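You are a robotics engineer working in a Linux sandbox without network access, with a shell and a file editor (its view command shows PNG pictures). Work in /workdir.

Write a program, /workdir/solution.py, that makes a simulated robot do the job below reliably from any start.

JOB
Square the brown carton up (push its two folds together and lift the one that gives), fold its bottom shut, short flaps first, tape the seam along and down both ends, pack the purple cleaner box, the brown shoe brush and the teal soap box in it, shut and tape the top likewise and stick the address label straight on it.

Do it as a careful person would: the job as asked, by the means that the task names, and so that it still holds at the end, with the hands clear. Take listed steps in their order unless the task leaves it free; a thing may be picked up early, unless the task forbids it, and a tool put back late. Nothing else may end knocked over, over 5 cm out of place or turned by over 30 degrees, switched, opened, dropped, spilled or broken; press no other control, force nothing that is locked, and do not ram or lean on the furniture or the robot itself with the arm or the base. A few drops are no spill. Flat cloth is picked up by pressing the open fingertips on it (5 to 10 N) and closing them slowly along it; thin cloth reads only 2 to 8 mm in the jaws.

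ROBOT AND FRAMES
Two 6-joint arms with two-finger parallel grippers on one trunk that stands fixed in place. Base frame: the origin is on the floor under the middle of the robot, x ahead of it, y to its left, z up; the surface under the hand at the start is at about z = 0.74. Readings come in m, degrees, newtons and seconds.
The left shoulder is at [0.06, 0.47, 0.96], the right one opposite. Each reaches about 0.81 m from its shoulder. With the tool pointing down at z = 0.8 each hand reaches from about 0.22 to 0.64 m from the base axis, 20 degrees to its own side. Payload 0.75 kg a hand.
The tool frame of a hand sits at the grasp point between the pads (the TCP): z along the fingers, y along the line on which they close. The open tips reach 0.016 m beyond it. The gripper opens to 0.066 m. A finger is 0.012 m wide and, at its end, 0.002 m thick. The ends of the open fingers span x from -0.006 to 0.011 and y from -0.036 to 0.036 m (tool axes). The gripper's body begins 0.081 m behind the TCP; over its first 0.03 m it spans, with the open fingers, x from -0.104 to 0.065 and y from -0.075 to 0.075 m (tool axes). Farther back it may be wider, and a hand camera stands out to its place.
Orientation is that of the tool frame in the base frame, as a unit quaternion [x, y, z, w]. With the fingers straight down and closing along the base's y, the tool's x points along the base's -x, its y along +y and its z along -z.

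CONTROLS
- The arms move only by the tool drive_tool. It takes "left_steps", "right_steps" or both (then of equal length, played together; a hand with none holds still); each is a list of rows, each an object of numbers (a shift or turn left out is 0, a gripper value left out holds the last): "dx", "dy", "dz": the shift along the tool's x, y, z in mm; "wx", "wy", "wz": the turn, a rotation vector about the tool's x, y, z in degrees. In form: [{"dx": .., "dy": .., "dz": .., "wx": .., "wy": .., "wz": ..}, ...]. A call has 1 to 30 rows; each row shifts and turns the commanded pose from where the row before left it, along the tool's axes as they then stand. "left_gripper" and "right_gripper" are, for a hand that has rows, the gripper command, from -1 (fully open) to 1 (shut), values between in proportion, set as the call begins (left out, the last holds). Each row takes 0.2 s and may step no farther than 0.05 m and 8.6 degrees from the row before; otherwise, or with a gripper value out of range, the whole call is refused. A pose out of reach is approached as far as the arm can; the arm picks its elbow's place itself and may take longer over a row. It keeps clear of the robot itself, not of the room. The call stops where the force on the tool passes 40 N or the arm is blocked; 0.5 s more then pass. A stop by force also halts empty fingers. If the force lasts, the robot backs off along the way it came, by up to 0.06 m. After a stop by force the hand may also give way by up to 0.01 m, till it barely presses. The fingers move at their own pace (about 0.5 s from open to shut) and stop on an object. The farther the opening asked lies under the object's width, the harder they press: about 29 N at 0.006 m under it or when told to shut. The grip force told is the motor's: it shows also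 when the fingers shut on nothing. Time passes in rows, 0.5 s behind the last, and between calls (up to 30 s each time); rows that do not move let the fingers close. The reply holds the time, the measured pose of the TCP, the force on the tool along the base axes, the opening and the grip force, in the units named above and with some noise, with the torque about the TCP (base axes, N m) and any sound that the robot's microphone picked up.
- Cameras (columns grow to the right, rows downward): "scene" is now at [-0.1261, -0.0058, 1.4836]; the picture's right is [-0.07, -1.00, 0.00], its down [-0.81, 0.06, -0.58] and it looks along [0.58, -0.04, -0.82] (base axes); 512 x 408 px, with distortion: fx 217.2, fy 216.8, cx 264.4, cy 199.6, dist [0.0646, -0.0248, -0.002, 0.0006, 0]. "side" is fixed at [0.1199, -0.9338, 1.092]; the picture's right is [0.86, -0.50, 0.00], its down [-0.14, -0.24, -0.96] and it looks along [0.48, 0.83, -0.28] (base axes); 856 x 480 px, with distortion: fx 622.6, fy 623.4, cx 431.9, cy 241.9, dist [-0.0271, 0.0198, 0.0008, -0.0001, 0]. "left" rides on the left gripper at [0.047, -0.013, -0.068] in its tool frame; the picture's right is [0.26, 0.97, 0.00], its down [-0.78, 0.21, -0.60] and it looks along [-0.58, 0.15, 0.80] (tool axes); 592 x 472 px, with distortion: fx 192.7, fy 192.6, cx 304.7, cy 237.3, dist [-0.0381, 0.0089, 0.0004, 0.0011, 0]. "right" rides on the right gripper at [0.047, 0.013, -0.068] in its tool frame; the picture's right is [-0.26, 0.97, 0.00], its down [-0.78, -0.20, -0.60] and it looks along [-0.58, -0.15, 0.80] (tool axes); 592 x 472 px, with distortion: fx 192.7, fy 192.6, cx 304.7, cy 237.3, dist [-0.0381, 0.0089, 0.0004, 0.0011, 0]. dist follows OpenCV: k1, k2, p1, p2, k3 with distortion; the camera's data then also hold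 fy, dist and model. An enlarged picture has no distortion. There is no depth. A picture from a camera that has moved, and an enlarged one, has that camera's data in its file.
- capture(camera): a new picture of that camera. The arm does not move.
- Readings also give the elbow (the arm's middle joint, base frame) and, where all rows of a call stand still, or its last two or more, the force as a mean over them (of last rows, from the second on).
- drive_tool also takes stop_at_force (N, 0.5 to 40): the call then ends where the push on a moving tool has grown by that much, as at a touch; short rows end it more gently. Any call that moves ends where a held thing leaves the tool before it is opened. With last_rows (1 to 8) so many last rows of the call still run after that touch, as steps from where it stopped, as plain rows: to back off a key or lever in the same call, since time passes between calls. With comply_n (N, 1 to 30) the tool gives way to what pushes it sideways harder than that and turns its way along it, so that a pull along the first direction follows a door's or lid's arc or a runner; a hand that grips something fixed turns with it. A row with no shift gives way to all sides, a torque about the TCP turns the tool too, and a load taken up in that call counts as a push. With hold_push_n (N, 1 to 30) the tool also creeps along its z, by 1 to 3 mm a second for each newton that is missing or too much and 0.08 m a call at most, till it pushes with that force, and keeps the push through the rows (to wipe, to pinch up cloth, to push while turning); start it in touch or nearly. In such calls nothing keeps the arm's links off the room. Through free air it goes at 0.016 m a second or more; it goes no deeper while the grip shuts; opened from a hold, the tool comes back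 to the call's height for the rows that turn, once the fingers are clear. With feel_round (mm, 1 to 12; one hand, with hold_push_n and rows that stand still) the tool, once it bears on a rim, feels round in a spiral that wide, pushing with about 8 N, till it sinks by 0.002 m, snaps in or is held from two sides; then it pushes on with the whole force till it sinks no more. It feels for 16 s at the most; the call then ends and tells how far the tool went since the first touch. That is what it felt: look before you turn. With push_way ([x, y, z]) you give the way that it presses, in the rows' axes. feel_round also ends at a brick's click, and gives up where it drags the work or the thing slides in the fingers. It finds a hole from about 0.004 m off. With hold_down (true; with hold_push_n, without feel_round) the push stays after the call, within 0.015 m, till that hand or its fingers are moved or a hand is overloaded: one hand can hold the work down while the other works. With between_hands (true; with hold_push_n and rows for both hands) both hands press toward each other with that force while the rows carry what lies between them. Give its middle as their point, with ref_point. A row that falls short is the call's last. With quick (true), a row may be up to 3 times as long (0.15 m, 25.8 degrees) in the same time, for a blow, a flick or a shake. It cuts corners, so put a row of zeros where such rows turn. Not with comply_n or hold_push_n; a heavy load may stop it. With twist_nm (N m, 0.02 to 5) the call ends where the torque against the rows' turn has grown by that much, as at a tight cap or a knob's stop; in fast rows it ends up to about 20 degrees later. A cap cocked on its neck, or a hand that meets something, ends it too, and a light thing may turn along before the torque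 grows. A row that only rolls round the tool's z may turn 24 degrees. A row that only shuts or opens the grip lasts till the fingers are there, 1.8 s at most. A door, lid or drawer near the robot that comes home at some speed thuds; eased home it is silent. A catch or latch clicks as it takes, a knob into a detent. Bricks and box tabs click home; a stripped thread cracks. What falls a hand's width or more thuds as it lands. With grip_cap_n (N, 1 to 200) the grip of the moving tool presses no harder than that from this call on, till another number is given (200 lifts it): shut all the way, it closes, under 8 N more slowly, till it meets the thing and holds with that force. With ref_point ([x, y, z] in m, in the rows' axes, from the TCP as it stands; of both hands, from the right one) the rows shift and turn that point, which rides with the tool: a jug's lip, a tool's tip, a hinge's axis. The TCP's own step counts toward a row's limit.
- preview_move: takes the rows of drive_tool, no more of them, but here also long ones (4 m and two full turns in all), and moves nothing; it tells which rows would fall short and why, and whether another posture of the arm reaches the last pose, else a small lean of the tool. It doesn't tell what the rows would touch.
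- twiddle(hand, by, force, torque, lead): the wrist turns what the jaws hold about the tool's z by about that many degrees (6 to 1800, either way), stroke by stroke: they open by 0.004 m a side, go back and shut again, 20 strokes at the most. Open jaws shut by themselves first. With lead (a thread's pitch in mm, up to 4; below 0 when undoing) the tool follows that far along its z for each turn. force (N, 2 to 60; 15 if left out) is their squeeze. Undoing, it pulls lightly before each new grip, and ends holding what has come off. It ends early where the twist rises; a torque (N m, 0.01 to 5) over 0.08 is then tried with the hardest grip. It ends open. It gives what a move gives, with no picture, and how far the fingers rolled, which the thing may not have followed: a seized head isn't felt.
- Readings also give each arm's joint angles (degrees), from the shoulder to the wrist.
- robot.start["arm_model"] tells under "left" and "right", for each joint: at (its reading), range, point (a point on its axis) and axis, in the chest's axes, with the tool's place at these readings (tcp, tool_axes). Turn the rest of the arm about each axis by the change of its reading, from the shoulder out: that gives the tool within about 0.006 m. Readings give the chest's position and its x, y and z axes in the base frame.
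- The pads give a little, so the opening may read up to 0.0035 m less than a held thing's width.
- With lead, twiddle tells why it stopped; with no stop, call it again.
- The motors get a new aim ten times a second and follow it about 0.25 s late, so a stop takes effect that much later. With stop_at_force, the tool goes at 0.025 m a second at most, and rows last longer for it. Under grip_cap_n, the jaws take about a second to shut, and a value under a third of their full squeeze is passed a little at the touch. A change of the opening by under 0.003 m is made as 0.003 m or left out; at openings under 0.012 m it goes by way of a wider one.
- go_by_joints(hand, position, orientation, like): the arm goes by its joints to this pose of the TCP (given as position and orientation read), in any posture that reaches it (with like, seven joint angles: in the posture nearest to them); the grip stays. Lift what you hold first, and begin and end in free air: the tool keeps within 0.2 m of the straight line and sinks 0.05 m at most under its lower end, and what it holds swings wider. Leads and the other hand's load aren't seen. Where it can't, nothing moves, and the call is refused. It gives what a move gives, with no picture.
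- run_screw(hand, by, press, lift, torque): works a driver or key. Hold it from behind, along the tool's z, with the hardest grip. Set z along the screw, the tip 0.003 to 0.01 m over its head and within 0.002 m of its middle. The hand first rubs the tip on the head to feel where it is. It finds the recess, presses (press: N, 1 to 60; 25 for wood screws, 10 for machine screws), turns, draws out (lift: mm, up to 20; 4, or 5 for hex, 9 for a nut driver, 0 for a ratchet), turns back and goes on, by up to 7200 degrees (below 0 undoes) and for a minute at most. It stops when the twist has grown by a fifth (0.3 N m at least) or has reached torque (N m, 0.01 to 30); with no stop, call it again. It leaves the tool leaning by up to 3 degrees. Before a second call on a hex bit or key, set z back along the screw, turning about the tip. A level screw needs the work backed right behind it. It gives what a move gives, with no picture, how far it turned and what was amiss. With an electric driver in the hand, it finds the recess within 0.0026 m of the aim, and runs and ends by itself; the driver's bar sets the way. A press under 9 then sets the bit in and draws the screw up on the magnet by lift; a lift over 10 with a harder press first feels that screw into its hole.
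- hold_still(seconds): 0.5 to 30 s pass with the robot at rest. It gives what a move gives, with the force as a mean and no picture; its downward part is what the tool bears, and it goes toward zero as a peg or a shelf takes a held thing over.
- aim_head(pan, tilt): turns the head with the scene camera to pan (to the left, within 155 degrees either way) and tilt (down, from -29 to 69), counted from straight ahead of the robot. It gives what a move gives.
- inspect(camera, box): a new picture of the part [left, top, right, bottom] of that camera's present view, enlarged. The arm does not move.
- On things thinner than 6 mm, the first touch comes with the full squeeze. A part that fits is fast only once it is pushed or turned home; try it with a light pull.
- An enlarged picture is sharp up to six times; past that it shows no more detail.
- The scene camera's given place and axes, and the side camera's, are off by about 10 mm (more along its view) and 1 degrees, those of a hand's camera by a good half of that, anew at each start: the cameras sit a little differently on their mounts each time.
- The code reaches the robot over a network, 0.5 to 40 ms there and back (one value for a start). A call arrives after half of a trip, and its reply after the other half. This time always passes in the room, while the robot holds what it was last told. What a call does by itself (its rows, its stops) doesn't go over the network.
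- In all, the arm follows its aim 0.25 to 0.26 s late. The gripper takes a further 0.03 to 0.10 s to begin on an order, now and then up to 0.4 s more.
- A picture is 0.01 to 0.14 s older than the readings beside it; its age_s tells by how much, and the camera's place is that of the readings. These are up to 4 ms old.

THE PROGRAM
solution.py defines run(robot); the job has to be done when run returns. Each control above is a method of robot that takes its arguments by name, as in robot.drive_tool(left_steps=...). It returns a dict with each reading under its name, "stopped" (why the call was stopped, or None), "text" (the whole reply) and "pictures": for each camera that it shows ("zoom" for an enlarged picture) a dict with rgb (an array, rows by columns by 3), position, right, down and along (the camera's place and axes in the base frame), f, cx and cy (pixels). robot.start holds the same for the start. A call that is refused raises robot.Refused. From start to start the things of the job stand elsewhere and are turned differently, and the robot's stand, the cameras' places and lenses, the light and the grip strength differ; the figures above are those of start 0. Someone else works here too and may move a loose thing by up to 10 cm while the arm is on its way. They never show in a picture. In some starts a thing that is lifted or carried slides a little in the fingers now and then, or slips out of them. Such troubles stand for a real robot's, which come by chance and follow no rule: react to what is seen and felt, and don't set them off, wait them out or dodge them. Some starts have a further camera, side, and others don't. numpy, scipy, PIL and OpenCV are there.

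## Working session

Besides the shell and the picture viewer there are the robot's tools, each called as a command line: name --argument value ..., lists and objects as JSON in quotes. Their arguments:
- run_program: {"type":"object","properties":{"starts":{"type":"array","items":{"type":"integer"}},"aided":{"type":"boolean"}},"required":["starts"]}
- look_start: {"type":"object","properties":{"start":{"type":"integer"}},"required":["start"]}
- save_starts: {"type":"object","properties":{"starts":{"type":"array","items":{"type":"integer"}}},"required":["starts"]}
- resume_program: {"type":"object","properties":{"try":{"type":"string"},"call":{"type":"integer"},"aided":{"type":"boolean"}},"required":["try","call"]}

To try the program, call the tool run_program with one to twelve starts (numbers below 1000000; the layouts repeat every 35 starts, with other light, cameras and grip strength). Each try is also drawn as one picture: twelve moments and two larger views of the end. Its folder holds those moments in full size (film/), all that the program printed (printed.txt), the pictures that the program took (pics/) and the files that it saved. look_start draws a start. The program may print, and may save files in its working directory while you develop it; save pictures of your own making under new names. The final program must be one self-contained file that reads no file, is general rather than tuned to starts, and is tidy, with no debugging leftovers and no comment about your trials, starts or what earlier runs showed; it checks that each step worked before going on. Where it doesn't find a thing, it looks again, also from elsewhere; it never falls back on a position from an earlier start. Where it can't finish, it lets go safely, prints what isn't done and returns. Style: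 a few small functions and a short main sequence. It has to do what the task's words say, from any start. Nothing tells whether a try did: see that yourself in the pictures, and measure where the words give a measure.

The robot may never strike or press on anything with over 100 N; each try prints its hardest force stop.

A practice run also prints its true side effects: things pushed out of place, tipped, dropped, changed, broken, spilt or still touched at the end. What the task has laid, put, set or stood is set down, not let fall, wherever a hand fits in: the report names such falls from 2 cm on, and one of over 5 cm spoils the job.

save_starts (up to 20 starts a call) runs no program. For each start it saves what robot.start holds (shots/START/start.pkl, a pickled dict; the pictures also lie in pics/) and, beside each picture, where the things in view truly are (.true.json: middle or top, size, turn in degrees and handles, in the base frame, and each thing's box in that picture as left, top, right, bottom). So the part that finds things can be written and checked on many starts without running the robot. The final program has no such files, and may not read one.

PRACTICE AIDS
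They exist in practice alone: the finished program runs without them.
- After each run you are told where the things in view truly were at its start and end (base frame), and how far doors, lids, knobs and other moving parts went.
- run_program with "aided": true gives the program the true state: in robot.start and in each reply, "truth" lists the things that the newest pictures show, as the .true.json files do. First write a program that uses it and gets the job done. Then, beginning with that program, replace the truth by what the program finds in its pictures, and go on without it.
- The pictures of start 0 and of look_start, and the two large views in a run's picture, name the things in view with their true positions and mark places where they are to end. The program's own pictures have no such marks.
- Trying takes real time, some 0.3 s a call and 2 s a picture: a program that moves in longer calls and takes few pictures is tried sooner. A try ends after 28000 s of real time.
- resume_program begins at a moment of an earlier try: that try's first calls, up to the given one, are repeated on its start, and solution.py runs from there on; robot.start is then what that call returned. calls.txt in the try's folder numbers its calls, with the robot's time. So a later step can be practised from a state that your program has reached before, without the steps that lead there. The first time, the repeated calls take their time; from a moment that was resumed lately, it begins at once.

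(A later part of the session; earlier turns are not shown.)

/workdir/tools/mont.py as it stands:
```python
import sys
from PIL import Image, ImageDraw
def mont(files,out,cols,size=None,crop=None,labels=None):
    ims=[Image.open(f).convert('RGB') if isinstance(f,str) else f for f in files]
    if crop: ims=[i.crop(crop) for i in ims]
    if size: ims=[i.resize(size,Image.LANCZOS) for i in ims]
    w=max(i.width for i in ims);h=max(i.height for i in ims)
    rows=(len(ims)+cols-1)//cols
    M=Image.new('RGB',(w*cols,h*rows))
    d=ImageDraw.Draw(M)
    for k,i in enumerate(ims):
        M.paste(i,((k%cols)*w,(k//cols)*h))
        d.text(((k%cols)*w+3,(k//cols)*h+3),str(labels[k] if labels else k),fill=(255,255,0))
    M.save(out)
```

```bash
cd /workdir; cat lib0.py lib1.py; cat solution.py
```

```text
import numpy as np, math, time, cv2
from scipy.spatial.transform import Rotation as Rot
np.set_printoptions(precision=3,suppress=True,linewidth=200)
A=lambda *v: np.array(v,float)
def rv(v): return Rot.from_rotvec(np.radians(v)).as_matrix()
def lg(R): return Rot.from_matrix(R).as_rotvec(degrees=True)
def Rz(a): return rv([0,0,a])
def Ry(a): return rv([0,a,0])
def Rx(a): return rv([a,0,0])
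def unit(v): v=np.array(v,float); return v/np.linalg.norm(v)
DOWN=np.diag([-1.,1,-1])
UP=A(0,0,1)
def frame(z,y=None,x=None):
    z=unit(z)
    if y is not None: x=unit(np.cross(y,z))
    else: x=unit(x-np.dot(x,z)*z)
    return np.column_stack([x,np.cross(z,x),z])
def pose(r,h): return np.array(r[h+'_position']), Rot.from_quat(r[h+'_orientation']).as_matrix()
SH={'left':A(.06,.47,.96),'right':A(.06,-.47,.96)}
L1,L2,L3,OFF=.3059,.3,.2,11.31
LIM=np.array([[-175,175],[-104,70],[2,178],[-175,175],[-105,126],[-175,175]])
def fk(h,q):
    s=1 if h=='right' else -1
    R1=Rz(s*q[0]); e=SH[h]+R1@Ry(q[1]+OFF)@A(0,0,L1)
    R3=R1@Ry(q[1]+q[2]); w=e+R3@A(0,0,L2)
    R=R3@Rz(s*q[3])@Ry(q[4])@Rz(s*q[5])
    return w+R[:,2]*L3,R,e,w
def ik(h,p,R,flip=False):
    s=1 if h=='right' else -1
    d=p-R[:,2]*L3-SH[h]; D=np.linalg.norm(d)
    if D>L1+L2-1e-4: return None
    a=math.degrees(math.atan2(d[1],d[0])); el=math.degrees(math.atan2(math.hypot(d[0],d[1]),d[2]))
    b=math.degrees(math.acos((L1*L1+D*D-L2*L2)/(2*L1*D))); c=180-math.degrees(math.acos((L1*L1+L2*L2-D*D)/(2*L1*L2)))
    q2=el-b-OFF; q3=c+OFF
    M=(Rz(a)@Ry(q2+q3)).T@R
    q5=math.degrees(math.acos(np.clip(M[2,2],-1,1))); q4=math.degrees(math.atan2(M[1,2],M[0,2])); q6=math.degrees(math.atan2(M[2,1],-M[2,0]))
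    if flip: q5=-q5; q4+=180; q6+=180
    wr=lambda x:(x+180)%360-180
    return A(s*a,q2,q3,s*wr(q4),q5,s*wr(q6))
def near(h,p,R,q0):
    best=None
    for fl in (False,True):
        q=ik(h,p,R,fl)
        if q is None: return None
        for j in (3,5): q[j]=q0[j]+(q[j]-q0[j]+180)%360-180
        if best is None or np.abs(q-q0).sum()<np.abs(best-q0).sum(): best=q
    return best
def margin(q): return -99 if q is None else float(np.minimum(q-LIM[:,0],LIM[:,1]-q).min())
def proj(c,P):
    P=np.asarray(P,float); d=P-c['position']; z=d@c['along']; x=d@c['right']/z; y=d@c['down']/z
    if c.get('dist') is not None:
        k1,k2,p1,p2,k3=c['dist']; r=x*x+y*y; g=1+k1*r+k2*r*r+k3*r**3
        x,y=x*g+2*p1*x*y+p2*(r+2*x*x),y*g+p1*(r+2*y*y)+2*p2*x*y
    return np.stack([c['cx']+c['f']*x,c['cy']+c.get('fy',c['f'])*y],-1)
def rays(c,uv):
    uv=np.asarray(uv,float).reshape(-1,2)
    K=np.array([[c['f'],0,c['cx']],[0,c.get('fy',c['f']),c['cy']],[0,0,1]])
    n=cv2.undistortPoints(uv[:,None],K,np.array(c['dist'],float) if c.get('dist') is not None else None)[:,0]
    return n[:,:1]*c['right']+n[:,1:]*c['down']+np.array(c['along'])
def onz(c,uv,z):
    d=rays(c,uv); return c['position']+d*((z-c['position'][2])/d[:,2:])
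def load(path):
    import json
    c={k:(np.array(v) if isinstance(v,list) else v) for k,v in json.load(open(path[:-4]+'.json')).items()}
    c['rgb']=cv2.imread(path)[:,:,::-1].copy(); return c
class Halt(Exception): pass
class Rig:
    strict=True; watch=['brown carton']
    def __init__(s,robot,cmd=None):
        s.robot=robot; s.r=robot.start; s.cmd={}; s.cams=dict(robot.start.get('pictures',{})); s.t0=time.time()
        if 'left_position' not in s.r: s.r=robot.hold_still(seconds=.5)
        for h in SH: s.cmd[h]=pose(s.r,h)
        if cmd: s.cmd.update(cmd)
    def q(s,h): return np.delete(np.array(s.r[h+'_joint angles']),2)
    def at(s,h): return pose(s.r,h)
    def go(s,left=None,right=None,mm=35,deg=8,lg_=None,rg=None,wait=0,**kw):
        W={h:(w if isinstance(w,list) else [w]) for h,w in (('left',left),('right',right)) if w is not None}
        for h,g in (('left',lg_),('right',rg)):
            if g is not None and h not in W: W[h]=[s.cmd[h]]
        N=max(len(w) for w in W.values()); rows={h:[] for h in W}; after={h:[] for h in W}; cur=dict(s.cmd)
        for k in range(N):
            n=1; D={}
            for h,w in W.items():
                p2,R2=w[min(k,len(w)-1)]; p,R=cur[h]; R2=R if R2 is None else R2
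                D[h]=(np.array(p2)-p,lg(R.T@R2)); n=max(n,math.ceil(np.linalg.norm(D[h][0])*1000/mm-1e-6),math.ceil(np.linalg.norm(D[h][1])/deg-1e-6))
            for i in range(n):
                for h,(d,w) in D.items():
                    p,R=cur[h]; rows[h].append(dict(zip(('dx','dy','dz','wx','wy','wz'),map(float,[*(R.T@d*1000/n),*(w/n)]))))
                    cur[h]=(p+d/n,R@rv(w/n)); after[h].append(cur[h])
        for h in W:
            q=s.q(h)
            for k,(p,R) in enumerate(after[h]):
                q=near(h,p,R,q)
                if margin(q)<1: raise Halt(f'IK {h} row {k}/{len(after[h])} {q} {p}')
        for h in W: rows[h]+=[{}]*wait; after[h]+=[cur[h]]*wait
        n=len(next(iter(rows.values())))
        for i in range(0,n,30):
            a={h+'_steps':v[i:i+30] for h,v in rows.items()}
            if lg_ is not None: a['left_gripper']=lg_
            if rg is not None: a['right_gripper']=rg
            s.r=s.robot.drive_tool(**a,**kw)
            for h in W: s.cmd[h]=after[h][min(i+30,n)-1]
            extra=[l for l in s.r['text'].split('\n') if not l.startswith(('time_s','left_','right_','chest','head','left joints','right joints','stops so far','stopped in'))]
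            if extra: print('   !',extra)
            if 'out of reach' in s.r['text']: raise Halt('reach')
            if s.r['stopped']:
                print('   STOP',s.r['stopped'])
                for h in W: s.cmd[h]=s.at(h)
                if 'stop_at_force' not in kw and s.strict: raise Halt(s.r['stopped'])
                return False
        return True
    def jump(s,h,p,R,like=None):
        kw={} if like is None else {'like':[float(x) for x in (*like[:2],0,*like[2:])]}
        s.r=s.robot.go_by_joints(hand=h,position=[float(x) for x in p],orientation=[float(x) for x in Rot.from_matrix(R).as_quat()],**kw); s.cmd[h]=(np.array(p),R)
    def settle(s,h,p,R,n=2,tol=.0015):
        for i in range(n):
            pm,Rm=s.at(h)
            if np.linalg.norm(pm-p)<tol: break
            s.go(**{h:(s.cmd[h][0]+p-pm,R@Rm.T@s.cmd[h][1])})
    def show(s,tag=''):
        print(f"[{s.r['time_s']}s/{time.time()-s.t0:.0f}] {tag}",*[f"{h[0]} {s.at(h)[0]} e{np.round((s.at(h)[0]-s.cmd[h][0])*1000).astype(int)} F{np.round(s.r[h+'_contact_force']).astype(int)} w{s.r[h+'_gripper_width']}" for h in SH])
    def snap(s,cam):
        r=s.robot.capture(camera=cam); s.cams[cam]=r['pictures'][cam]; s.truth=r.get('truth'); return s.cams[cam]
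    def zoom(s,cam,P,size):
        if cam not in s.cams or cam in SH: s.snap(cam)
        c=s.cams[cam]; H,W=c['rgb'].shape[:2]; u,v=proj(c,P); w=min(W/2,size*c['f']/((np.array(P)-c['position'])@c['along'])); hh=w*H/W
        u=np.clip(u,w,W-w); v=np.clip(v,hh,H-hh)
        r=s.robot.inspect(camera=cam,box=[int(u-w),int(v-hh),int(u+w),int(v+hh)]); s.truth=r.get('truth'); return r['pictures']['zoom']
    def head(s,pan,tilt): s.r=s.robot.aim_head(pan=pan,tilt=tilt); s.cams.pop('scene',None)
    def state(s,tag=''):
        T={t['name']:t for t in (s.truth or [])}
        print('   ',tag,'; '.join(f"{n[13:].replace(' flap','').replace('bottom','b').replace('top','t')} {t['now']:.0f}" for n,t in sorted(T.items()) if 'now' in t))
        for n,t in T.items():
            if n in s.watch or n not in KNOWN and 'now' not in t: print('       ',n,{k:v for k,v in t.items() if k in('centre','top','yaw','tilt','handles') or n not in KNOWN})
        return T
KNOWN=['brown carton','brown carton inside','red tape gun','purple cleaner box','brown shoe brush','teal soap box','address label','label feeder','folded teal t-shirt']

def tip(P,R): return (np.array(P)-R[:,2]*.016,R)
def guard(f):
    def run(robot):
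        try: f(robot)
        except Halt as e: print('HALT',e)
    return run
from lib0 import *
import lib0
Z=.74
PLAY=A(.22,.75,.56,.31,.36,.3)
import pickle,glob
def sind(a): return math.sin(math.radians(a))
def cosd(a): return math.cos(math.radians(a))
def gap(w): return float(np.clip(1-2*w/.066,-1,1))
def down(jaw): return Rz(jaw-90)@DOWN
def blend(a,b,t): return a[0]+(b[0]-a[0])*t,a[1]@rv(lg(a[1].T@b[1])*t)
def count(a,b,mm,deg): return max(1,math.ceil(np.linalg.norm(b[0]-a[0])*1000/mm-1e-6),math.ceil(np.linalg.norm(lg(a[1].T@b[1]))/deg-1e-6))
class Rig(lib0.Rig):
    holding=False
    def __init__(s,robot):
        super().__init__(robot); s.goal={}; s.qg={}; s.way={}; s.bias={}
        for h in SH: s.rebase(h)
        s.hist=[]; s.mem={}
        if s.r['time_s']>0:
            for f in sorted(glob.glob('/workdir/runs/*/rig.pkl'))[::-1]:
                H=[x for x in pickle.load(open(f,'rb')) if x[0]<=s.r['time_s']]
                if H and s.r['time_s']-H[-1][0]<8 and np.allclose(H[-1][1],s.r['left_position'],atol=.002) and np.allclose(H[-1][2],s.r['right_position'],atol=.002):
                    s.cmd,s.goal,s.qg,s.way,s.bias,s.mem=pickle.loads(H[-1][3]); print('state from',f); break
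    def qm(s,h): return near(h,*s.at(h),s.q(h)) if ik(h,*s.at(h)) is not None else s.q(h)
    def rebase(s,h):
        s.goal[h]=s.at(h); s.qg[h]=s.qm(h); s.way[h]=np.zeros(6); s.bias[h]=np.zeros(6); s.cmd[h]=s.aim(h,s.qg[h],s.way[h])
    def jump(s,h,p,R,like=None):
        super().jump(h,p,R,like); s.goal[h]=s.cmd[h]; s.qg[h]=near(h,p,R,s.q(h)); s.bias[h]=np.zeros(6); s.way[h]=np.zeros(6); s.keep()
    def aim(s,h,q,way):
        upper,fore=sind(q[1]+OFF),sind(q[1]+q[2]); tool=fore*cosd(q[4])+cosd(q[1]+q[2])*cosd(q[3])*sind(q[4])
        sag=A(0,1.17*upper+.68*fore+.16*tool,.32*fore+.13*tool,0,0,0)
        return fk(h,q+(PLAY+A(0,.39*abs(sag[1]),0,0,0,0))*way+s.bias[h]-sag)[:2]
    def keep(s):
        s.hist.append((s.r['time_s'],s.r['left_position'],s.r['right_position'],pickle.dumps((s.cmd,s.goal,s.qg,s.way,s.bias,s.mem)))); pickle.dump(s.hist,open('rig.pkl','wb'))
    def send(s,aims,grips={},wait=0,**kw):
        rows={h:[] for h in aims}; after={h:[] for h in aims}; cur=dict(s.cmd)
        for k in range(len(next(iter(aims.values())))):
            n=max(count(cur[h],aims[h][k],49,8.5) for h in aims)
            for h in aims:
                a=cur[h]
                for i in range(n):
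                    p,R=cur[h]; cur[h]=blend(a,aims[h][k],(i+1)/n); after[h].append(cur[h])
                    rows[h].append(dict(zip(('dx','dy','dz','wx','wy','wz'),map(float,[*(R.T@(cur[h][0]-p)*1000),*lg(R.T@cur[h][1])]))))
        for h in aims: rows[h]+=[{}]*wait; after[h]+=[cur[h]]*wait
        n=len(next(iter(rows.values())))
        for i in range(0,n,30):
            s.r=s.robot.drive_tool(**{h+'_steps':v[i:i+30] for h,v in rows.items()},**{h+'_gripper':v for h,v in grips.items()},**kw)
            for h in aims: s.cmd[h]=after[h][min(i+30,n)-1]
            extra=[l for l in s.r['text'].split('\n') if not l.startswith(('time_s','left_','right_','chest','head','left joints','right joints','stops so far','stopped in'))]
            if extra: print('   !',extra)
            if s.r['stopped'] and 'left the tool' in s.r['stopped'] and not s.holding:
                import re
                k=i+int(re.search(r'row (\d+)',s.r['stopped']).group(1))-1; print('   (let go)',k)
                for h in aims: s.cmd[h]=s.aim(h,s.qm(h),np.zeros(6))
                return s.send({h:after[h][k:] for h in aims},grips,**kw)
            if s.r['stopped'] or 'out of reach' in s.r['text']:
                print('   STOP',s.r['stopped'])
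                for h in aims: s.rebase(h)
                s.keep()
                if 'stop_at_force' not in kw and s.strict: raise Halt(s.r['stopped'])
                return False
        s.keep(); return True
    def go(s,left=None,right=None,mm=40,deg=7.5,lg_=None,rg=None,wait=0,settle=0,**kw):
        W={h:(w if isinstance(w,list) else [w]) for h,w in (('left',left),('right',right)) if w is not None}
        grips={h:v for h,v in(('left',lg_),('right',rg)) if v is not None}
        if not W: return s.send({h:[s.cmd[h]] for h in grips},grips,wait,**kw)
        for h in grips: W.setdefault(h,[s.goal[h]])
        aims={h:[] for h in W}; goal=dict(s.goal); qg=dict(s.qg); way=dict(s.way)
        for k in range(max(len(w) for w in W.values())):
            to={h:w[min(k,len(w)-1)] for h,w in W.items()}; to={h:(np.array(p),goal[h][1] if R is None else R) for h,(p,R) in to.items()}
            n=max(count(goal[h],to[h],mm,deg) for h in W)
            for i in range(n):
                q={h:near(h,*blend(goal[h],to[h],(i+1)/n),qg[h]) for h in W}
                for h in W:
                    if margin(q[h])<1.5: raise Halt(f'IK {h} way {k} row {i}/{n} {q[h]} {to[h][0]}')
                    d=q[h]-qg[h]; way[h]=np.where(np.abs(d)>.02,np.sign(d),way[h])
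                if k==0 and i==0 and mm<=20 and any(np.abs((way[h]-s.way[h])*PLAY)[:3].max()>.8 for h in W):
                    for h in W: aims[h].append(s.aim(h,qg[h],way[h]))
                for h in W: qg[h]=q[h]; aims[h].append(s.aim(h,q[h],way[h]))
            goal.update(to)
        s.goal,s.qg,s.way=goal,qg,way
        ok=s.send(aims,grips,wait,**kw)
        for i in range(settle):
            if not ok or not s.settle(list(W)): break
        return ok
    def swing(s,left=None,right=None,flip=False,**kw):
        W={}
        for h,w in(('left',left),('right',right)):
            if w is not None:
                q=ik(h,*w,flip)
                if margin(q)<2: raise Halt(f'swing {h} {q}')
                if (s.qg[h][4]<0)!=flip: s.jump(h,*w,like=q)
                W[h]=q
        n=max(1,math.ceil(max(np.abs(q-s.qg[h]).max() for h,q in W.items())/7))
        return s.go(**{h:[fk(h,s.qg[h]+(q-s.qg[h])*(i+1)/n)[:2] for i in range(n)] for h,q in W.items()},mm=45,deg=8.2,**kw)
    def settle(s,hands,tol=.0015):
        aims={}
        for h in hands:
            if np.linalg.norm(s.at(h)[0]-s.goal[h][0])<tol: continue
            e=s.qg[h]-s.qm(h); s.bias[h]=np.clip(s.bias[h]+e,-3,3); s.way[h]=np.where(np.abs(e)>.1,np.sign(e),s.way[h])
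            aims[h]=[s.aim(h,s.qg[h],s.way[h])]
        if aims: s.send(aims)
        return bool(aims)
    def show(s,tag=''):
        print(f"[{s.r['time_s']}s] {tag}",*[f"{h[0]} {s.at(h)[0]} e{np.round((s.at(h)[0]-s.goal[h][0])*1000).astype(int)} F{np.round(s.r[h+'_contact_force']).astype(int)} w{s.r[h+'_gripper_width']}" for h in SH])
def truth(g,cam='scene'):
    g.snap(cam); return {t['name']:t for t in g.truth}
def look(g,tag,P=A(.38,0,.8),size=.3):
    g.show(tag); g.zoom('scene',P,size); return g.state()
def carton(T):
    t=T['brown carton']; return A(*t['centre']),t['yaw']
import sys
sys.path.insert(0,'/workdir')
from exp5 import *
@guard
def run(robot):
    g=Rig(robot); c,yaw=standing(g,'start'); u,w=axes(yaw); c[2]=.911; ih=gunrep(g)
    H=lambda a,z,gam:holdat(c+u*a+UP*z,gunR(gam,-u),ih)
    def see(t): g.show(t); gunrep(g,t); where(g,t,c+u*.03,.2)
    g.go(left=(g.goal['left'][0]+UP*.02,None),lg_=-1); g.swing(left=straddle(c,yaw,.911+.06)); g.go(left=straddle(c,yaw,.911-.012),mm=12); see('held')
    g.go(right=[holdat(c+u*.165-w*.15+UP*.02,gunR(0,-u),ih),H(.165,.02,0),H(.155,-.06,0)],settle=1); see('pre')
    g.go(right=H(.116,-.06,0),mm=6); see('touch'); g.snap('side')
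    g.go(right=H(.116,-.005,0),mm=8); see('rim')
    g.go(right=[H(.114,.002,0),H(.105,.004,3),H(.07,.002,10)],mm=8); see('top'); g.snap('side')
```

```bash
cd /workdir; cat exp1.py exp2.py exp3.py exp4.py exp5.py exp_gun.py
```

```text
from lib0 import *
Z=.74
def truth(g,cam='scene'):
    g.snap(cam); return {t['name']:t for t in g.truth}
def down(yaw_jaw): return Rz(yaw_jaw-90)@DOWN
def best(g,h,p,Rs):
    q0=g.q(h); return max(Rs,key=lambda R:(margin(near(h,p,R,q0))>3,-np.linalg.norm(lg(g.cmd[h][1].T@R))))
def gap(w): return float(np.clip(1-2*w/.066,-1,1))
def reach(g,n=2,**W):
    for i in range(n):
        m={h:g.at(h) for h in W}
        if all(np.linalg.norm(m[h][0]-W[h][0])<.002 for h in W): break
        g.go(**{h:(g.cmd[h][0]+W[h][0]-m[h][0],W[h][1]@m[h][1].T@g.cmd[h][1]) for h in W})
def park(g,t,xy,yaw):
    c=A(*t['centre']); p=A(c[0],c[1],.764); R=best(g,'left',p,[down(t['yaw']+90),down(t['yaw']-90)])
    g.go(left=[(p+UP*.09,R),(p+UP*.05,R)],lg_=gap(t['size'][1]+.018)); reach(g,left=(p+UP*.05,R))
    g.go(left=(g.cmd['left'][0]-UP*.05,None),mm=20); reach(g,left=(p,R)); g.show('at')
    g.go(lg_=1,wait=3); g.show('grip')
    R2=best(g,'left',A(*xy,.764),[Rz(yaw-t['yaw'])@R,Rz(yaw+180-t['yaw'])@R])
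    g.go(left=[(p+UP*.09,R),(A(*xy,.85),R2),(A(*xy,.78),R2)]); reach(g,left=(A(*xy,.764),R2)); g.show('put')
    g.go(lg_=gap(t['size'][1]+.018),wait=2); g.go(left=(A(*xy,.86),R2))
def carton(T):
    t=T['brown carton']; return A(*t['centre']),t['yaw']
def look(g,tag,P=A(.38,0,.8),size=.3):
    g.show(tag); g.zoom('scene',P,size); return g.state()
def square(g,c,yaw,top=125):
    u=Rz(yaw)@A(1,0,0); v=np.cross(UP,u); o=A(c[0],c[1],Z)
    def L(t,a,h):
        z=u*math.sin(math.radians(t))-UP*math.cos(math.radians(t)); return tip(o+u*a+UP*h,frame(z,y=v))
    def Rr(t,a,h,w=.036):
        z=-u*math.sin(math.radians(t))-UP*math.cos(math.radians(t)); R=frame(z,x=-v)
        return tip(o+u*a+UP*h+R[:,1]*w/2,R)
    def C(th,pre=.012):
        t=np.interp(th,[0,50],[22,45]); s=.036*math.tan(math.radians(t))*min(1,th/30); r=.15-pre
        return Rr(t,.11+r*math.cos(math.radians(th))-s*math.sin(math.radians(t)),.003+r*math.sin(math.radians(th))-s*math.cos(math.radians(t)))
    g.go(left=L(25,-.125,.04),right=Rr(22,.275,.04),lg_=-1,rg=gap(.036))
    g.go(left=L(25,-.125,.003),right=Rr(22,.275,.003),mm=20); reach(g,left=L(25,-.125,.003),right=Rr(22,.275,.003))
    bl=g.cmd['left'][0]-L(25,-.125,.003)[0]; br=g.cmd['right'][0]-Rr(22,.275,.003)[0]; print(bl,br)
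    B=lambda w,b:(w[0]+b,w[1])
    look(g,'ready')
    g.go(left=B(L(25,-.107,.003),bl),right=B(C(0),br),mm=6); look(g,'push')
    g.go(right=[C(t) for t in(6,12,20,30)],mm=10); look(g,'30')
    g.go(right=[C(t) for t in(40,50,60)],left=L(40,-.107,.005),mm=15); look(g,'60')
    g.go(right=[C(t) for t in(70,80,90)],left=[L(48,-.107,.01),L(55,-.107,.02),L(62,-.107,.03)],mm=15); look(g,'90')
    g.go(right=[C(t) for t in(100,)],left=L(62,-.115,.03),mm=15); look(g,'100')
    g.go(left=L(62,-.2,.05))
    g.go(right=[C(t) for t in np.linspace(108,top,3)],mm=15); look(g,'top')
    p,R=g.cmd['right']
    g.go(right=[(p+UP*.04+u*.04,R),(p+UP*.08+u*.15,R)],mm=15); look(g,'off')
    g.r=g.robot.hold_still(seconds=5); look(g,'later')
from lib1 import *
def square(g,c,yaw,top=125):
    u=Rz(yaw)@A(1,0,0); v=np.cross(UP,u); o=A(c[0],c[1],Z)
    def W(s,t,a,h,w):
        R=frame(-s*u*sind(t)-UP*cosd(t),x=-v); return tip(o+u*a+UP*h+s*R[:,1]*w,R)
    L=lambda t,a,h:W(-1,t,a,h+zl,0); Rr=lambda a,h:W(1,35,a,h+zr,.033); zl=zr=0
    g.go(left=L(40,-.125,.03),right=Rr(.275,.03),lg_=1,rg=-1)
    g.go(left=L(40,-.125,.006),right=Rr(.275,.006),mm=10); g.go(left=L(40,-.125,-.002),right=Rr(.275,-.002),mm=3); g.show('touch')
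    zl,zr=g.at('left')[0][2]-L(40,0,0)[0][2],g.at('right')[0][2]-Rr(0,0)[0][2]; print(zl,zr)
    def C(th):
        pre=np.interp(th,[0,15,40,70],[.010,.010,.006,.002]); r=.15-np.interp(th,[15,60],[0,.004])
        return Rr(.11+r*cosd(th)-pre,.004+r*sind(th))
    g.go(left=L(40,-.12,.002),right=Rr(.27,.0095),mm=10); g.show('hover')
    g.go(left=L(40,-.104,.002),right=C(2),mm=6); look(g,'push')
    g.go(right=[C(t) for t in(7,12,18)],mm=8); look(g,'18')
    g.go(right=[C(t) for t in(25,32,40,50,60)],left=[L(40,-.106,.002),L(40,-.109,.002),L(42,-.112,.003),L(45,-.114,.004)],mm=15); look(g,'60')
    g.go(right=[C(t) for t in(70,80,90)],left=[L(50,-.114,.01),L(56,-.114,.02),L(62,-.114,.03)],mm=15); look(g,'90')
    g.go(right=[C(t) for t in(100,)],left=L(62,-.12,.03),mm=15); look(g,'100')
    g.go(left=L(62,-.2,.05))
    g.go(right=[C(t) for t in np.linspace(108,top,3)],mm=15); look(g,'top')
    p,R=g.goal['right']
    g.go(right=[(p+UP*.04+u*.06,R),(p+UP*.08+u*.17,R)],mm=15); look(g,'off')
    g.r=g.robot.hold_still(seconds=5); look(g,'later')
def cpose(T):
    th=[t['now'] if 'left' in n or 'right' in n else 180-t['now'] for n,t in T.items() if n.endswith(' wall')]; th=th[0] if th else 90
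    e=A(cosd(th),0,sind(th)); n=A(-sind(th),0,cosd(th)); V=A(0,1,0)
    mid={'front':-.075*e-A(0,0,.002),'back':.075*e+A(0,0,.002),'left':A(-.11,0,0)+.002*n,'right':A(.11,0,0)-.002*n}
    P=[];Q=[]
    for k,m in mid.items():
        w=T.get('brown carton' if k=='front' else f'brown carton {k} wall')
        if w: P.append(m); Q.append(w['centre'])
        for f,s in(('top',1),('bottom',-1)):
            t=T.get(f'brown carton {k} {f} flap')
            if t: P.append(m+V*s*(.046 if k in('front','back') else .042)); Q.append(t['pivot'])
    P,Q=np.array(P),np.array(Q); R=Rot.align_vectors(Q-Q.mean(0),P-P.mean(0))[0].as_matrix(); c=Q.mean(0)-R@P.mean(0)
    return c,R,th
def where(g,tag='',P=A(.38,0,.82),size=.25):
    g.zoom('scene',P,size); T={t['name']:t for t in g.truth}; c,M,th=cpose(T)
    print(f"[{g.r['time_s']}s]",tag,'c',c,'u',M[:,0],'v',M[:,1],'th',th,'|',' '.join(f"{n[13]}{n.split()[3][0]}{t['now']:.0f}" for n,t in sorted(T.items()) if n.endswith(' flap')))
    for n,t in T.items():
        if n not in KNOWN and 'now' not in t and ('tape' in n or 'carton' in n): print('      ',t)
    g.T=T; return c,M,th
def squeeze(c,u,phi,half,t=55):
    fwd=np.cross(UP,u); n=fwd*cosd(phi)-UP*sind(phi)
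    return {h:tip(c+s*u*half,frame(-s*u*sind(t)+n*cosd(t),x=s*u)) for h,s in(('left',-1),('right',1))}
def roll(g,c,u,h1,to,phis=(38,128),u2=A(0,-1,0),pre=.006):
    u=unit([u[0],u[1],0]); half=.114+.004
    def path(L): return {h:[x[h] for x in L] for h in SH}
    g.swing(**squeeze(c+UP*.07,u,phis[0],half+.06),flip=True,lg_=-1,rg=-1); g.go(**squeeze(c,u,phis[0],half+.025),settle=1)
    g.go(**squeeze(c,u,phis[0],half-pre),mm=8); g.show('squeezed')
    end=A(*to,Z+h1); L=[]
    for k in np.linspace(0,1,7):
        p=c+(end-c)*k; p[2]=Z+.16
        L.append(squeeze(p,unit(u+(u2-u)*k),phis[0]+(phis[1]-phis[0])*k,half-pre))
    L.append(squeeze(end+UP*.01,u2,phis[1],half-pre))
    g.go(**path(L[:4]),mm=25); g.show('mid'); where(g,'mid')
    g.go(**path(L[4:]),mm=25)
    g.go(**squeeze(end,u2,phis[1],half-pre),mm=8); g.show('down')
    g.go(**path([squeeze(end,u2,phis[1],half+.02),squeeze(end+UP*.04,u2,phis[1],half+.06)]),mm=15)
from exp2 import *
def path(L): return {h:[x[h] for x in L] for h in L[0]}
def lying(yaw): u=Rz(yaw)@A(1,0,0); return np.column_stack([u,np.cross(UP,u),UP])
def clamp(c,yaw,phi,half):
    u=Rz(yaw)@A(1,0,0); w=rv(-u*phi)@np.cross(UP,u); n=np.cross(u,w); lean=35*cosd(phi)
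    return {h:tip(c+s*u*half,frame(-s*u*cosd(lean)-n*sind(lean),y=-s*w)) for h,s in(('left',-1),('right',1))}
def roll(g,c,yaw,end,yaw2,phis=(45,135),pre=.010,high=.16):
    half=.117
    g.swing(**clamp(c+UP*.08,yaw,phis[0],half+.04),lg_=-1,rg=-1); g.go(**clamp(c,yaw,phis[0],half+.02),settle=1); where(g,'pre')
    g.go(**clamp(c,yaw,phis[0],half-pre),mm=6); g.show('squeezed'); where(g,'squeezed')
    n=round((phis[1]-phis[0])/15); L=[]
    for k in np.linspace(0,1,n+1):
        p=c+(end-c)*k; p[2]=max(p[2]+.02,Z+high-abs(k-.5)*.08)
        L.append(clamp(p,yaw+(yaw2-yaw)*k,phis[0]+(phis[1]-phis[0])*k,half-pre))
    g.go(**path(L[:1]),mm=15); g.show('lift'); where(g,'lift')
    g.go(**path(L[1:n//2+1]),mm=25); g.show('mid'); where(g,'mid')
    g.go(**path(L[n//2+1:]),mm=25); g.show('up'); where(g,'up')
    g.go(**clamp(end,yaw2,phis[1],half-pre),mm=8); g.show('down'); where(g,'down')
    g.go(**path([clamp(end,yaw2,phis[1],half+.02),clamp(end+UP*.08,yaw2,phis[1],half+.05)]),mm=15); where(g,'free')
def pinchpose(c,M,a=54,depth=.022,back=0,end=-1,low=0.):
    u,v,w=M.T; n=-end*v*cosd(a)-w*sind(a)
    return {h:tip(c+s*u*.112+end*v*(.117-depth+back)-w*low,frame(n,x=-w)) for h,s in(('left',-1),('right',1))}
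def standup(g,c,y0,to,yaw):
    M=lying(y0)
    g.go(**{h:(g.goal[h][0]*A(1,1,0)+UP*1.0,None) for h in SH})
    g.swing(**pinchpose(c+UP*.15,M,back=.04),lg_=gap(.035),rg=gap(.035)); g.go(**pinchpose(c,M,back=.035),settle=1); g.show('pre'); where(g,'pre')
    g.go(**pinchpose(c,M),mm=10,settle=1); where(g,'in'); g.go(lg_=1,rg=1,wait=3); g.show('pinched'); where(g,'pinched')
    end=A(*to,Z+.121); L=[]
    for k in np.linspace(0,1,7):
        p=c+(end-c)*k; p[2]=Z+np.interp(k,[0,.3,.7,1],[.10,.15,.16,.16])
        L.append(pinchpose(p,lying(y0+(yaw-y0)*k)@Rx(-70*k)))
    g.go(**path(L[:2]),mm=25); g.show('lift'); where(g,'lift')
    g.go(**path(L[2:4]),mm=25); g.show('mid'); where(g,'mid')
    g.go(**path(L[4:]),mm=25); g.show('up'); where(g,'up')
    M2=lying(yaw)@Rx(-90)
    g.go(**pinchpose(end+UP*.03,M2,a=34),grip_cap_n=3,lg_=1,rg=1,wait=5); g.show('weak'); where(g,'weak')
    g.go(**pinchpose(end,M2,a=34),mm=6); g.show('down'); where(g,'down')
    g.go(lg_=gap(.03),rg=gap(.03),wait=2,grip_cap_n=200); g.go(**pinchpose(end,M2,back=.05,a=10),mm=20); where(g,'free')
from exp3 import *
def axes(yaw): u=Rz(yaw)@A(1,0,0); return u,np.cross(UP,u)
def hinge(c,yaw,s,short,rim):
    """hinge point and inward direction of a flap; s=-1/+1 side along u (short) or across (long)"""
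    d=axes(yaw)[0 if short else 1]
    return A(c[0],c[1],rim)+s*d*(.110 if short else .075),-s*d
def onflap(H,inw,ang,r,tilt,x,off=.005,side=0,lean=0):
    e=UP*cosd(ang)+inw*sind(ang); n=UP*sind(ang)-inw*cosd(ang); t=np.cross(UP,inw)
    z=(inw*sind(tilt)-UP*cosd(tilt))*cosd(lean)-x*sind(lean)
    return tip(H+e*r+n*off+t*side,frame(z,x=x))
def shorts(c,yaw,rim,angs,r=.055,off=.005):
    u,w=axes(yaw)
    return {'left':onflap(*hinge(c,yaw,-1,True,rim),angs[0],r,np.interp(angs[0],[0,90,140],[40,32,28]),-w,off),
            'right':onflap(*hinge(c,yaw,1,True,rim),angs[1],r,np.interp(angs[1],[0,90,140],[0,8,14]),-w,off+np.interp(angs[1],[0,60],[.008,0]),lean=np.interp(angs[1],[30,110],[25,3]))}
def longs(c,yaw,rim,angs,r=.06,off=.005,side=0):
    u,w=axes(yaw)
    return {h:onflap(*hinge(c,yaw,s,False,rim),a,r,45,-u,off,side) for h,s,a in(('left',1,angs[0]),('right',-1,angs[1]))}
def turn(g,c,yaw,to,yaw2):
    def P(c,yaw,up=0):
        u,w=axes(yaw); return {h:tip(A(c[0],c[1],Z+.121+.092+up)+s*u*.112,frame(-UP*cosd(a)-w*sind(a),x=-w)) for h,s,a in(('left',-1,10),('right',1,-25))}
    g.go(**P(c,yaw,.045),lg_=gap(.04),rg=gap(.04),settle=1); g.go(**P(c,yaw),mm=20); g.go(lg_=1,rg=1,wait=3); where(g,'pinched')
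    g.go(**path([P(c[:2]+(np.array(to)-c[:2])*k,yaw+(yaw2-yaw)*k,.02) for k in np.linspace(0,1,8)]),mm=25); where(g,'turned')
    g.go(**P(to,yaw2,.002),mm=6); g.go(lg_=gap(.04),rg=gap(.04),wait=2); g.go(**P(to,yaw2,.045),mm=25)
def standing(g,tag=''):
    c,M,th=where(g,tag,A(.38,-.08,.86)); return c,math.degrees(math.atan2(M[1,0],M[0,0]))
def wedge(c,yaw,z,off=-.035):
    u,w=axes(yaw); return tip(A(c[0],c[1],z)+w*off,frame(-UP,x=w))
def fold_longs(g,rim):
    c,yaw=standing(g,'start')
    L=lambda a,**k:longs(c,yaw,rim+.004,(a,a),**k)
    g.go(left=(g.goal['left'][0]+A(-.02,.05,.04),None))
    g.swing(left=L(-35,r=.14)['left'],right=wedge(c,yaw,rim+.11),rg=-1)
    g.go(left=L(-15)['left'],right=wedge(c,yaw,rim+.03),settle=1); standing(g,'pre')
    g.go(right=wedge(c,yaw,rim-.012),mm=10); g.show(); standing(g,'wedged')
    for a in (20,60,90): g.go(left=[L(x)['left'] for x in(a-15,a)],mm=12); g.show(); standing(g,str(a))
    g.go(right=wedge(c,yaw,rim+.11)); g.swing(right=L(-35,r=.14)['right'],rg=1); g.go(right=L(-15)['right'],settle=1); standing(g,'pre')
    g.go(right=[L(a)['right'] for a in(10,35,60,90)],mm=15); g.show(); standing(g,'both')
    g.go(**L(105),mm=8); g.r=g.robot.hold_still(seconds=8); g.show(); standing(g,'held')
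    g.go(**path([L(70),L(30,r=.09)])); standing(g,'off')
def crease(c,yaw,rim,ang,up=0,out=0):
    u,w=axes(yaw); P={}
    for h,s in(('left',-1),('right',1)):
        H,inw=hinge(c,yaw,s,True,rim); t=np.interp(ang,[0,90,152],[40,35,27]); r=np.interp(ang,[0,90,120,152],[.052,.042,.045,.054]); off=np.interp(ang,[60,120,152],[.005,-.003,-.014])
        p,R=onflap(H,inw,ang,r,t,-w,off); P[h]=(p-.033*(inw*cosd(t)+UP*sind(t))+UP*up-inw*out,R)
    return P
def fold_shorts(g,rim):
    c,yaw=standing(g,'start'); S=lambda a,**k:crease(c,yaw,rim,a,**k)
    g.go(**{h:(g.goal[h][0]+A(0,s*.05,.0),None) for h,s in(('left',1),('right',-1))},lg_=-1,rg=-1)
    g.swing(**S(-15,up=.06,out=.02)); g.go(**S(-15),settle=1); standing(g,'pre')
    g.go(**path([S(a) for a in np.linspace(0,152,9)]),mm=15); g.show('in'); standing(g,'in')
    g.r=g.robot.hold_still(seconds=9)
    g.go(**path([S(a) for a in (130,100)]+[S(90,up=.03),S(90,up=.14,out=.04)]),mm=30); standing(g,'off')
def turn2(g,to,yaw2):
    c,yaw=standing(g,'start')
    def P(c,yaw,up=0):
        u,w=axes(yaw); return {h:tip(A(c[0],c[1],Z+.121+.096+up)+s*(w*.077-u*.05),frame(-UP*cosd(a)+u*sind(a),x=-s*u)) for h,s,a in(('left',1,25),('right',-1,0))}
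    g.swing(**P(c,yaw,.06),lg_=gap(.04),rg=gap(.04),settle=1); g.go(**P(c,yaw),mm=20); g.go(lg_=1,rg=1,wait=3); standing(g,'pinched')
    g.go(**path([P(c[:2]+(np.array(to)-c[:2])*k,yaw+(yaw2-yaw)*k,.02) for k in np.linspace(0,1,8)]),mm=25); standing(g,'turned')
    g.go(**P(to,yaw2,.002),mm=6); g.go(lg_=gap(.04),rg=gap(.04),wait=2); g.go(**P(to,yaw2,.06),mm=25)
def fold_longs(g,rim):
    c,yaw=standing(g,'start'); u,w=axes(yaw)
    L=lambda a,**k:longs(c,yaw,rim+.004,(a,a),**k)
    g.go(**{h:(g.goal[h][0]+s*w*.05,None) for h,s in(('left',1),('right',-1))},lg_=1,rg=1)
    g.swing(**L(-30,r=.15)); g.go(**L(-18),settle=1); standing(g,'pre')
    for a in (20,60,90): g.go(**path([L(x) for x in(a-15,a)]),mm=12); g.show(); standing(g,str(a))
    g.go(**L(108),mm=8); g.r=g.robot.hold_still(seconds=8); g.show(); standing(g,'held')
    g.go(**path([L(70),L(30,r=.09)])); standing(g,'off')
from exp4 import *
from exp_gun import ROLLER,inhand
def gunR(gam,t):
    a=-(UP*cosd(gam)+t*sind(gam)); c=np.cross(UP,t); return np.column_stack([a,np.cross(c,a),c])
def gripR(beta): return frame(A(sind(beta),0,-cosd(beta)),y=A(0,-1,0))
def inhand(g):
    t={t['name']:t for t in g.truth}['red tape gun']; p,R=g.at('right')
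    c=R.T@(A(*t['centre'])-p); d=unit(c-R.T@(A(*t['handles'][0])-p))
    cc=unit(np.cross(d,A(0,-1,0))); Gt=np.column_stack([d,np.cross(cc,d),cc])@Rz(-math.degrees(math.atan2(.0176,.093)))
    return c+Gt@ROLLER,Gt
def gunrep(g,tag=''):
    g.snap('right'); ih=inhand(g); p,R=g.at('right'); G=R@ih[1]
    print('   ',tag,'roller',p+R@ih[0],'a',G[:,0],'c',G[:,2],'| in tool',ih[0],'beta %.1f skew %.1f'%(math.degrees(math.atan2(ih[1][2,0],ih[1][0,0])),math.degrees(math.asin(ih[1][1,0]))))
    for t in g.truth:
        if 'tape' in t['name'] and t['name']!='red tape gun': print(t)
    return ih
def getgun(g,c,yaw,a=-.05):
    G=Rz(yaw); p=A(*c)+G@A(a,-.0176,-.002); R=G@gripR(0)
    g.go(right=(g.goal['right'][0]+A(0,-.1,.03),None))
    g.swing(right=(p+UP*.14,R),rg=gap(.055)); g.go(right=(p+UP*.04,R),settle=1); g.go(right=(p,R),mm=15,settle=1); g.go(rg=1,wait=3); g.show('grip'); gunrep(g)
    g.go(right=[(p+UP*.19*sind(b)+G[:,0]*.19*(1-cosd(b)),R) for b in(15,30,45)]+[(p+UP*.22+G[:,0]*.05,R)],mm=20); gunrep(g,'lifted')
def holdat(P,G,ih): R=G@ih[1].T; return (P-R@ih[0],R)
def straddle(c,yaw,top,at=-.02,tilt=45):
    u,w=axes(yaw); return tip(A(c[0],c[1],top)+u*at,frame(u*sind(tilt)-UP*cosd(tilt),y=w))
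if __name__=='__main__':
    c=A(.374,-.087,.911); u,w=axes(-23.7)
    Gt=gripR(41).T; ih=(Gt@(ROLLER-A(-.05,-.0176,0)),Gt)
    for P,gam in((c+.16*u+UP*.05,0),(c+.126*u-UP*.06,0),(c+.126*u+UP*.012,0),(c+UP*.012,30),(c-.126*u+UP*.012,55),(c-.126*u-UP*.06,55),(c-.126*u-UP*.06,15)):
        print(gam,[ik('right',*holdat(P,gunR(gam,-u),ih),f) for f in(0,1)])
    print(ik('left',*straddle(c,-23.7,.911)),ik('left',*straddle(c,-23.7,.98)))
    G=Rz(-7); p=A(.424,-.369,.769)+G@A(-.05,-.0176,-.004); R=G@gripR(41)
    print([ik('right',p+UP*z,R,1) for z in(0,.16)])
from lib0 import *
ROLLER=A(.1415,-.0505,0); GRIP=A(-.05,-.0176,-.004)
def upright(gam,heading=90):
    z=Rz(heading)@A(1,0,0); t=Rz(90)@z
    a=-(UP*math.cos(math.radians(gam))+t*math.sin(math.radians(gam))); c=-z
    return np.column_stack([a,np.cross(c,a),c])
def hand(P,G,RG=DOWN,grip=GRIP): return (P+G@(grip-ROLLER),G@RG)
def gunstate(g,tag):
    T={t['name']:t for t in g.truth}
    p,R=g.at('right')
    if 'red tape gun' in T:
        t=T['red tape gun']; c=A(*t['centre']); h=A(*t['handles'][0])
        print('   gun',tag,'centre in tool',np.round(R.T@(c-p)*1000),'handle in tool',np.round(R.T@(h-p)*1000),t['centre'],t['yaw'],t['tilt'],t['size'])
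    for n,t in T.items():
        if 'tape' in n and n!='red tape gun': print(t)
def look(g,t,cam='side'):
    g.show(t); g.snap('right'); gunstate(g,t)
def inhand(g):
    t={t['name']:t for t in g.truth}['red tape gun']; p,R=g.at('right')
    c=R.T@(A(*t['centre'])-p); d=unit(c-R.T@(A(*t['handles'][0])-p))
    cc=unit(np.cross(d,A(0,1,0))); Gt=np.column_stack([d,np.cross(cc,d),cc])@Rz(-math.degrees(math.atan2(.0176,.093)))
    return c+Gt@ROLLER,Gt
def holdat(P,G,ih): R=G@ih[1].T; return (P-R@ih[0],R)
def report(g,tag):
    ih=inhand(g); p,R=g.at('right'); G=R@ih[1]
    print('   ',tag,'roller',p+R@ih[0],'a',G[:,0],'c',G[:,2],'| in tool',ih[0],'beta %.1f skew %.1f'%(math.degrees(math.atan2(ih[1][2,0],-ih[1][0,0])),math.degrees(math.asin(ih[1][1,0]))))
    for t in g.truth:
        if 'tape' in t['name'] and t['name']!='red tape gun': print(t)
    return ih
```

```bash
cd /workdir; cat runs/040*/printed.txt | cut -c1-260; ls runs/040*/pics | head -40; cat tools/v.py; python tools/v.py 040 side - 2 1
```

```text
state from /workdir/runs/039_start5/rig.pkl
[200.9s] start c [ 0.376 -0.087  0.861] u [ 0.915 -0.403  0.001] v [ 0.002  0.001 -1.   ] th 91.6 | bb53 bt0 fb53 lb95 rb96 rt0
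     roller [ 0.43  -0.289  0.921] a [-0.044 -0.038 -0.998] c [-0.415 -0.908  0.053] | in tool [0.173 0.052 0.098] beta 29.9 skew 4.9
[207.3s] held l [ 0.348 -0.077  0.938] e[ 1 -3 27] F[ 2 -5 10] w0.0661 r [ 0.47  -0.295  1.122] e[ 2 -9 -7] F[11  1 -3] w0.0217
    held roller [ 0.432 -0.292  0.921] a [-0.032 -0.05  -0.998] c [-0.418 -0.906  0.058] | in tool [0.174 0.049 0.097] beta 29.5 skew 4.0
[207.3s] held c [ 0.375 -0.088  0.861] u [ 0.915 -0.403 -0.001] v [-0.001 -0.001 -1.   ] th 91.6 | bb81 fb72 ft2 lb95 lt0 rb96
[210.5s] pre l [ 0.348 -0.077  0.936] e[ 1 -2 26] F[ 1 -3 10] w0.0661 r [ 0.551 -0.162  1.053] e[1 1 0] F[  2   0 -11] w0.0217
    pre roller [ 0.518 -0.148  0.852] a [-0.002  0.003 -1.   ] c [-0.41  -0.912 -0.002] | in tool [0.173 0.051 0.098] beta 29.8 skew 4.5
[210.5s] pre c [ 0.375 -0.088  0.861] u [ 0.915 -0.403 -0.001] v [-0.002 -0.001 -1.   ] th 91.6 | bb82 fb73 ft2 lb95 lt0 rb96
[212.7s] touch l [ 0.348 -0.076  0.936] e[ 1 -2 25] F[-1 -1 10] w0.0661 r [ 0.518 -0.148  1.052] e[ 4 -1 -1] F[19  5 -4] w0.0217
    touch roller [ 0.491 -0.137  0.85 ] a [ 0.032 -0.011 -0.999] c [-0.399 -0.917 -0.003] | in tool [0.172 0.051 0.098] beta 30.2 skew 4.3
[212.7s] touch c [ 0.375 -0.088  0.861] u [ 0.915 -0.403 -0.001] v [-0.002 -0.001 -1.   ] th 91.6 | bb82 fb74 ft2 lb95 lt0 rb96
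[214.9s] rim l [ 0.348 -0.076  0.935] e[ 1 -2 25] F[ 0 -1 10] w0.0661 r [ 0.517 -0.147  1.107] e[ 3 -1 -1] F[  4   0 -12] w0.0217
    rim roller [ 0.488 -0.14   0.903] a [ 0.019 -0.021 -1.   ] c [-0.4   -0.916  0.011] | in tool [0.174 0.051 0.097] beta 29.7 skew 4.6
[214.9s] rim c [ 0.375 -0.088  0.861] u [ 0.915 -0.403 -0.001] v [-0.001 -0.001 -1.   ] th 91.6 | bb83 fb75 ft2 lb95 lt0 rb96
[218.1s] top l [ 0.347 -0.077  0.935] e[ 0 -3 25] F[-1  4  9] w0.0661 r [ 0.445 -0.117  1.121] e[ 5 -3  3] F[17  7  0] w0.022
    top roller [ 0.463 -0.122  0.915] a [ 0.248 -0.086 -0.965] c [-0.4   -0.916 -0.022] | in tool [0.175 0.041 0.102] beta 31.0 skew 1.5
[218.1s] top c [ 0.357 -0.075  0.861] u [ 0.915 -0.402  0.   ] v [-0. -0. -1.] th 91.2 | bb84 bt0 fb73 ft1 lb95 rb96
182_side.json
182_side.png
183_scene.json
183_scene.png
184_zoom.json
184_zoom.png
185_right.json
185_right.png
189_right.json
189_right.png
190_zoom.json
190_zoom.png
193_right.json
193_right.png
194_zoom.json
194_zoom.png
197_right.json
197_right.png
198_zoom.json
198_zoom.png
199_side.json
199_side.png
201_right.json
201_right.png
202_zoom.json
202_zoom.png
204_right.json
204_right.png
205_zoom.json
205_zoom.png
206_side.json
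206_side.png
"""v.py RUN [kind] [idx list] [cols] [scale] -> view/m1.png"""
import sys,glob; sys.path.insert(0,'/workdir/tools')
from mont import mont
from PIL import Image
run=sorted(glob.glob("/workdir/runs/*"))[-1] if sys.argv[1]=="last" else sorted(glob.glob(f"/workdir/runs/{int(sys.argv[1]):03d}_*"))[0] if sys.argv[1].isdigit() else sys.argv[1]
kind=sys.argv[2] if len(sys.argv)>2 else 'zoom'
f=sorted(glob.glob(f'{run}/film/*.png')) if kind=='film' else sorted(glob.glob(f'{run}/pics/*{kind}.png')) if not kind.startswith('/') else sorted(glob.glob(f'{run}{kind}'))
idx=eval(sys.argv[3]) if len(sys.argv)>3 and sys.argv[3]!='-' else range(len(f))
f=[f[i] for i in idx if -len(f)<=i<len(f)]
cols=int(sys.argv[4]) if len(sys.argv)>4 else 3
sc=float(sys.argv[5]) if len(sys.argv)>5 else .7
ims=[Image.open(x).convert('RGB') for x in f]; ims=[i.resize((int(i.width*sc),int(i.height*sc)),Image.LANCZOS) for i in ims]
mont(ims,'/workdir/view/m1.png',cols,labels=[x.split('/')[-1][:-4] for x in f]); print(len(f),run)
3 /workdir/runs/040_start5
```

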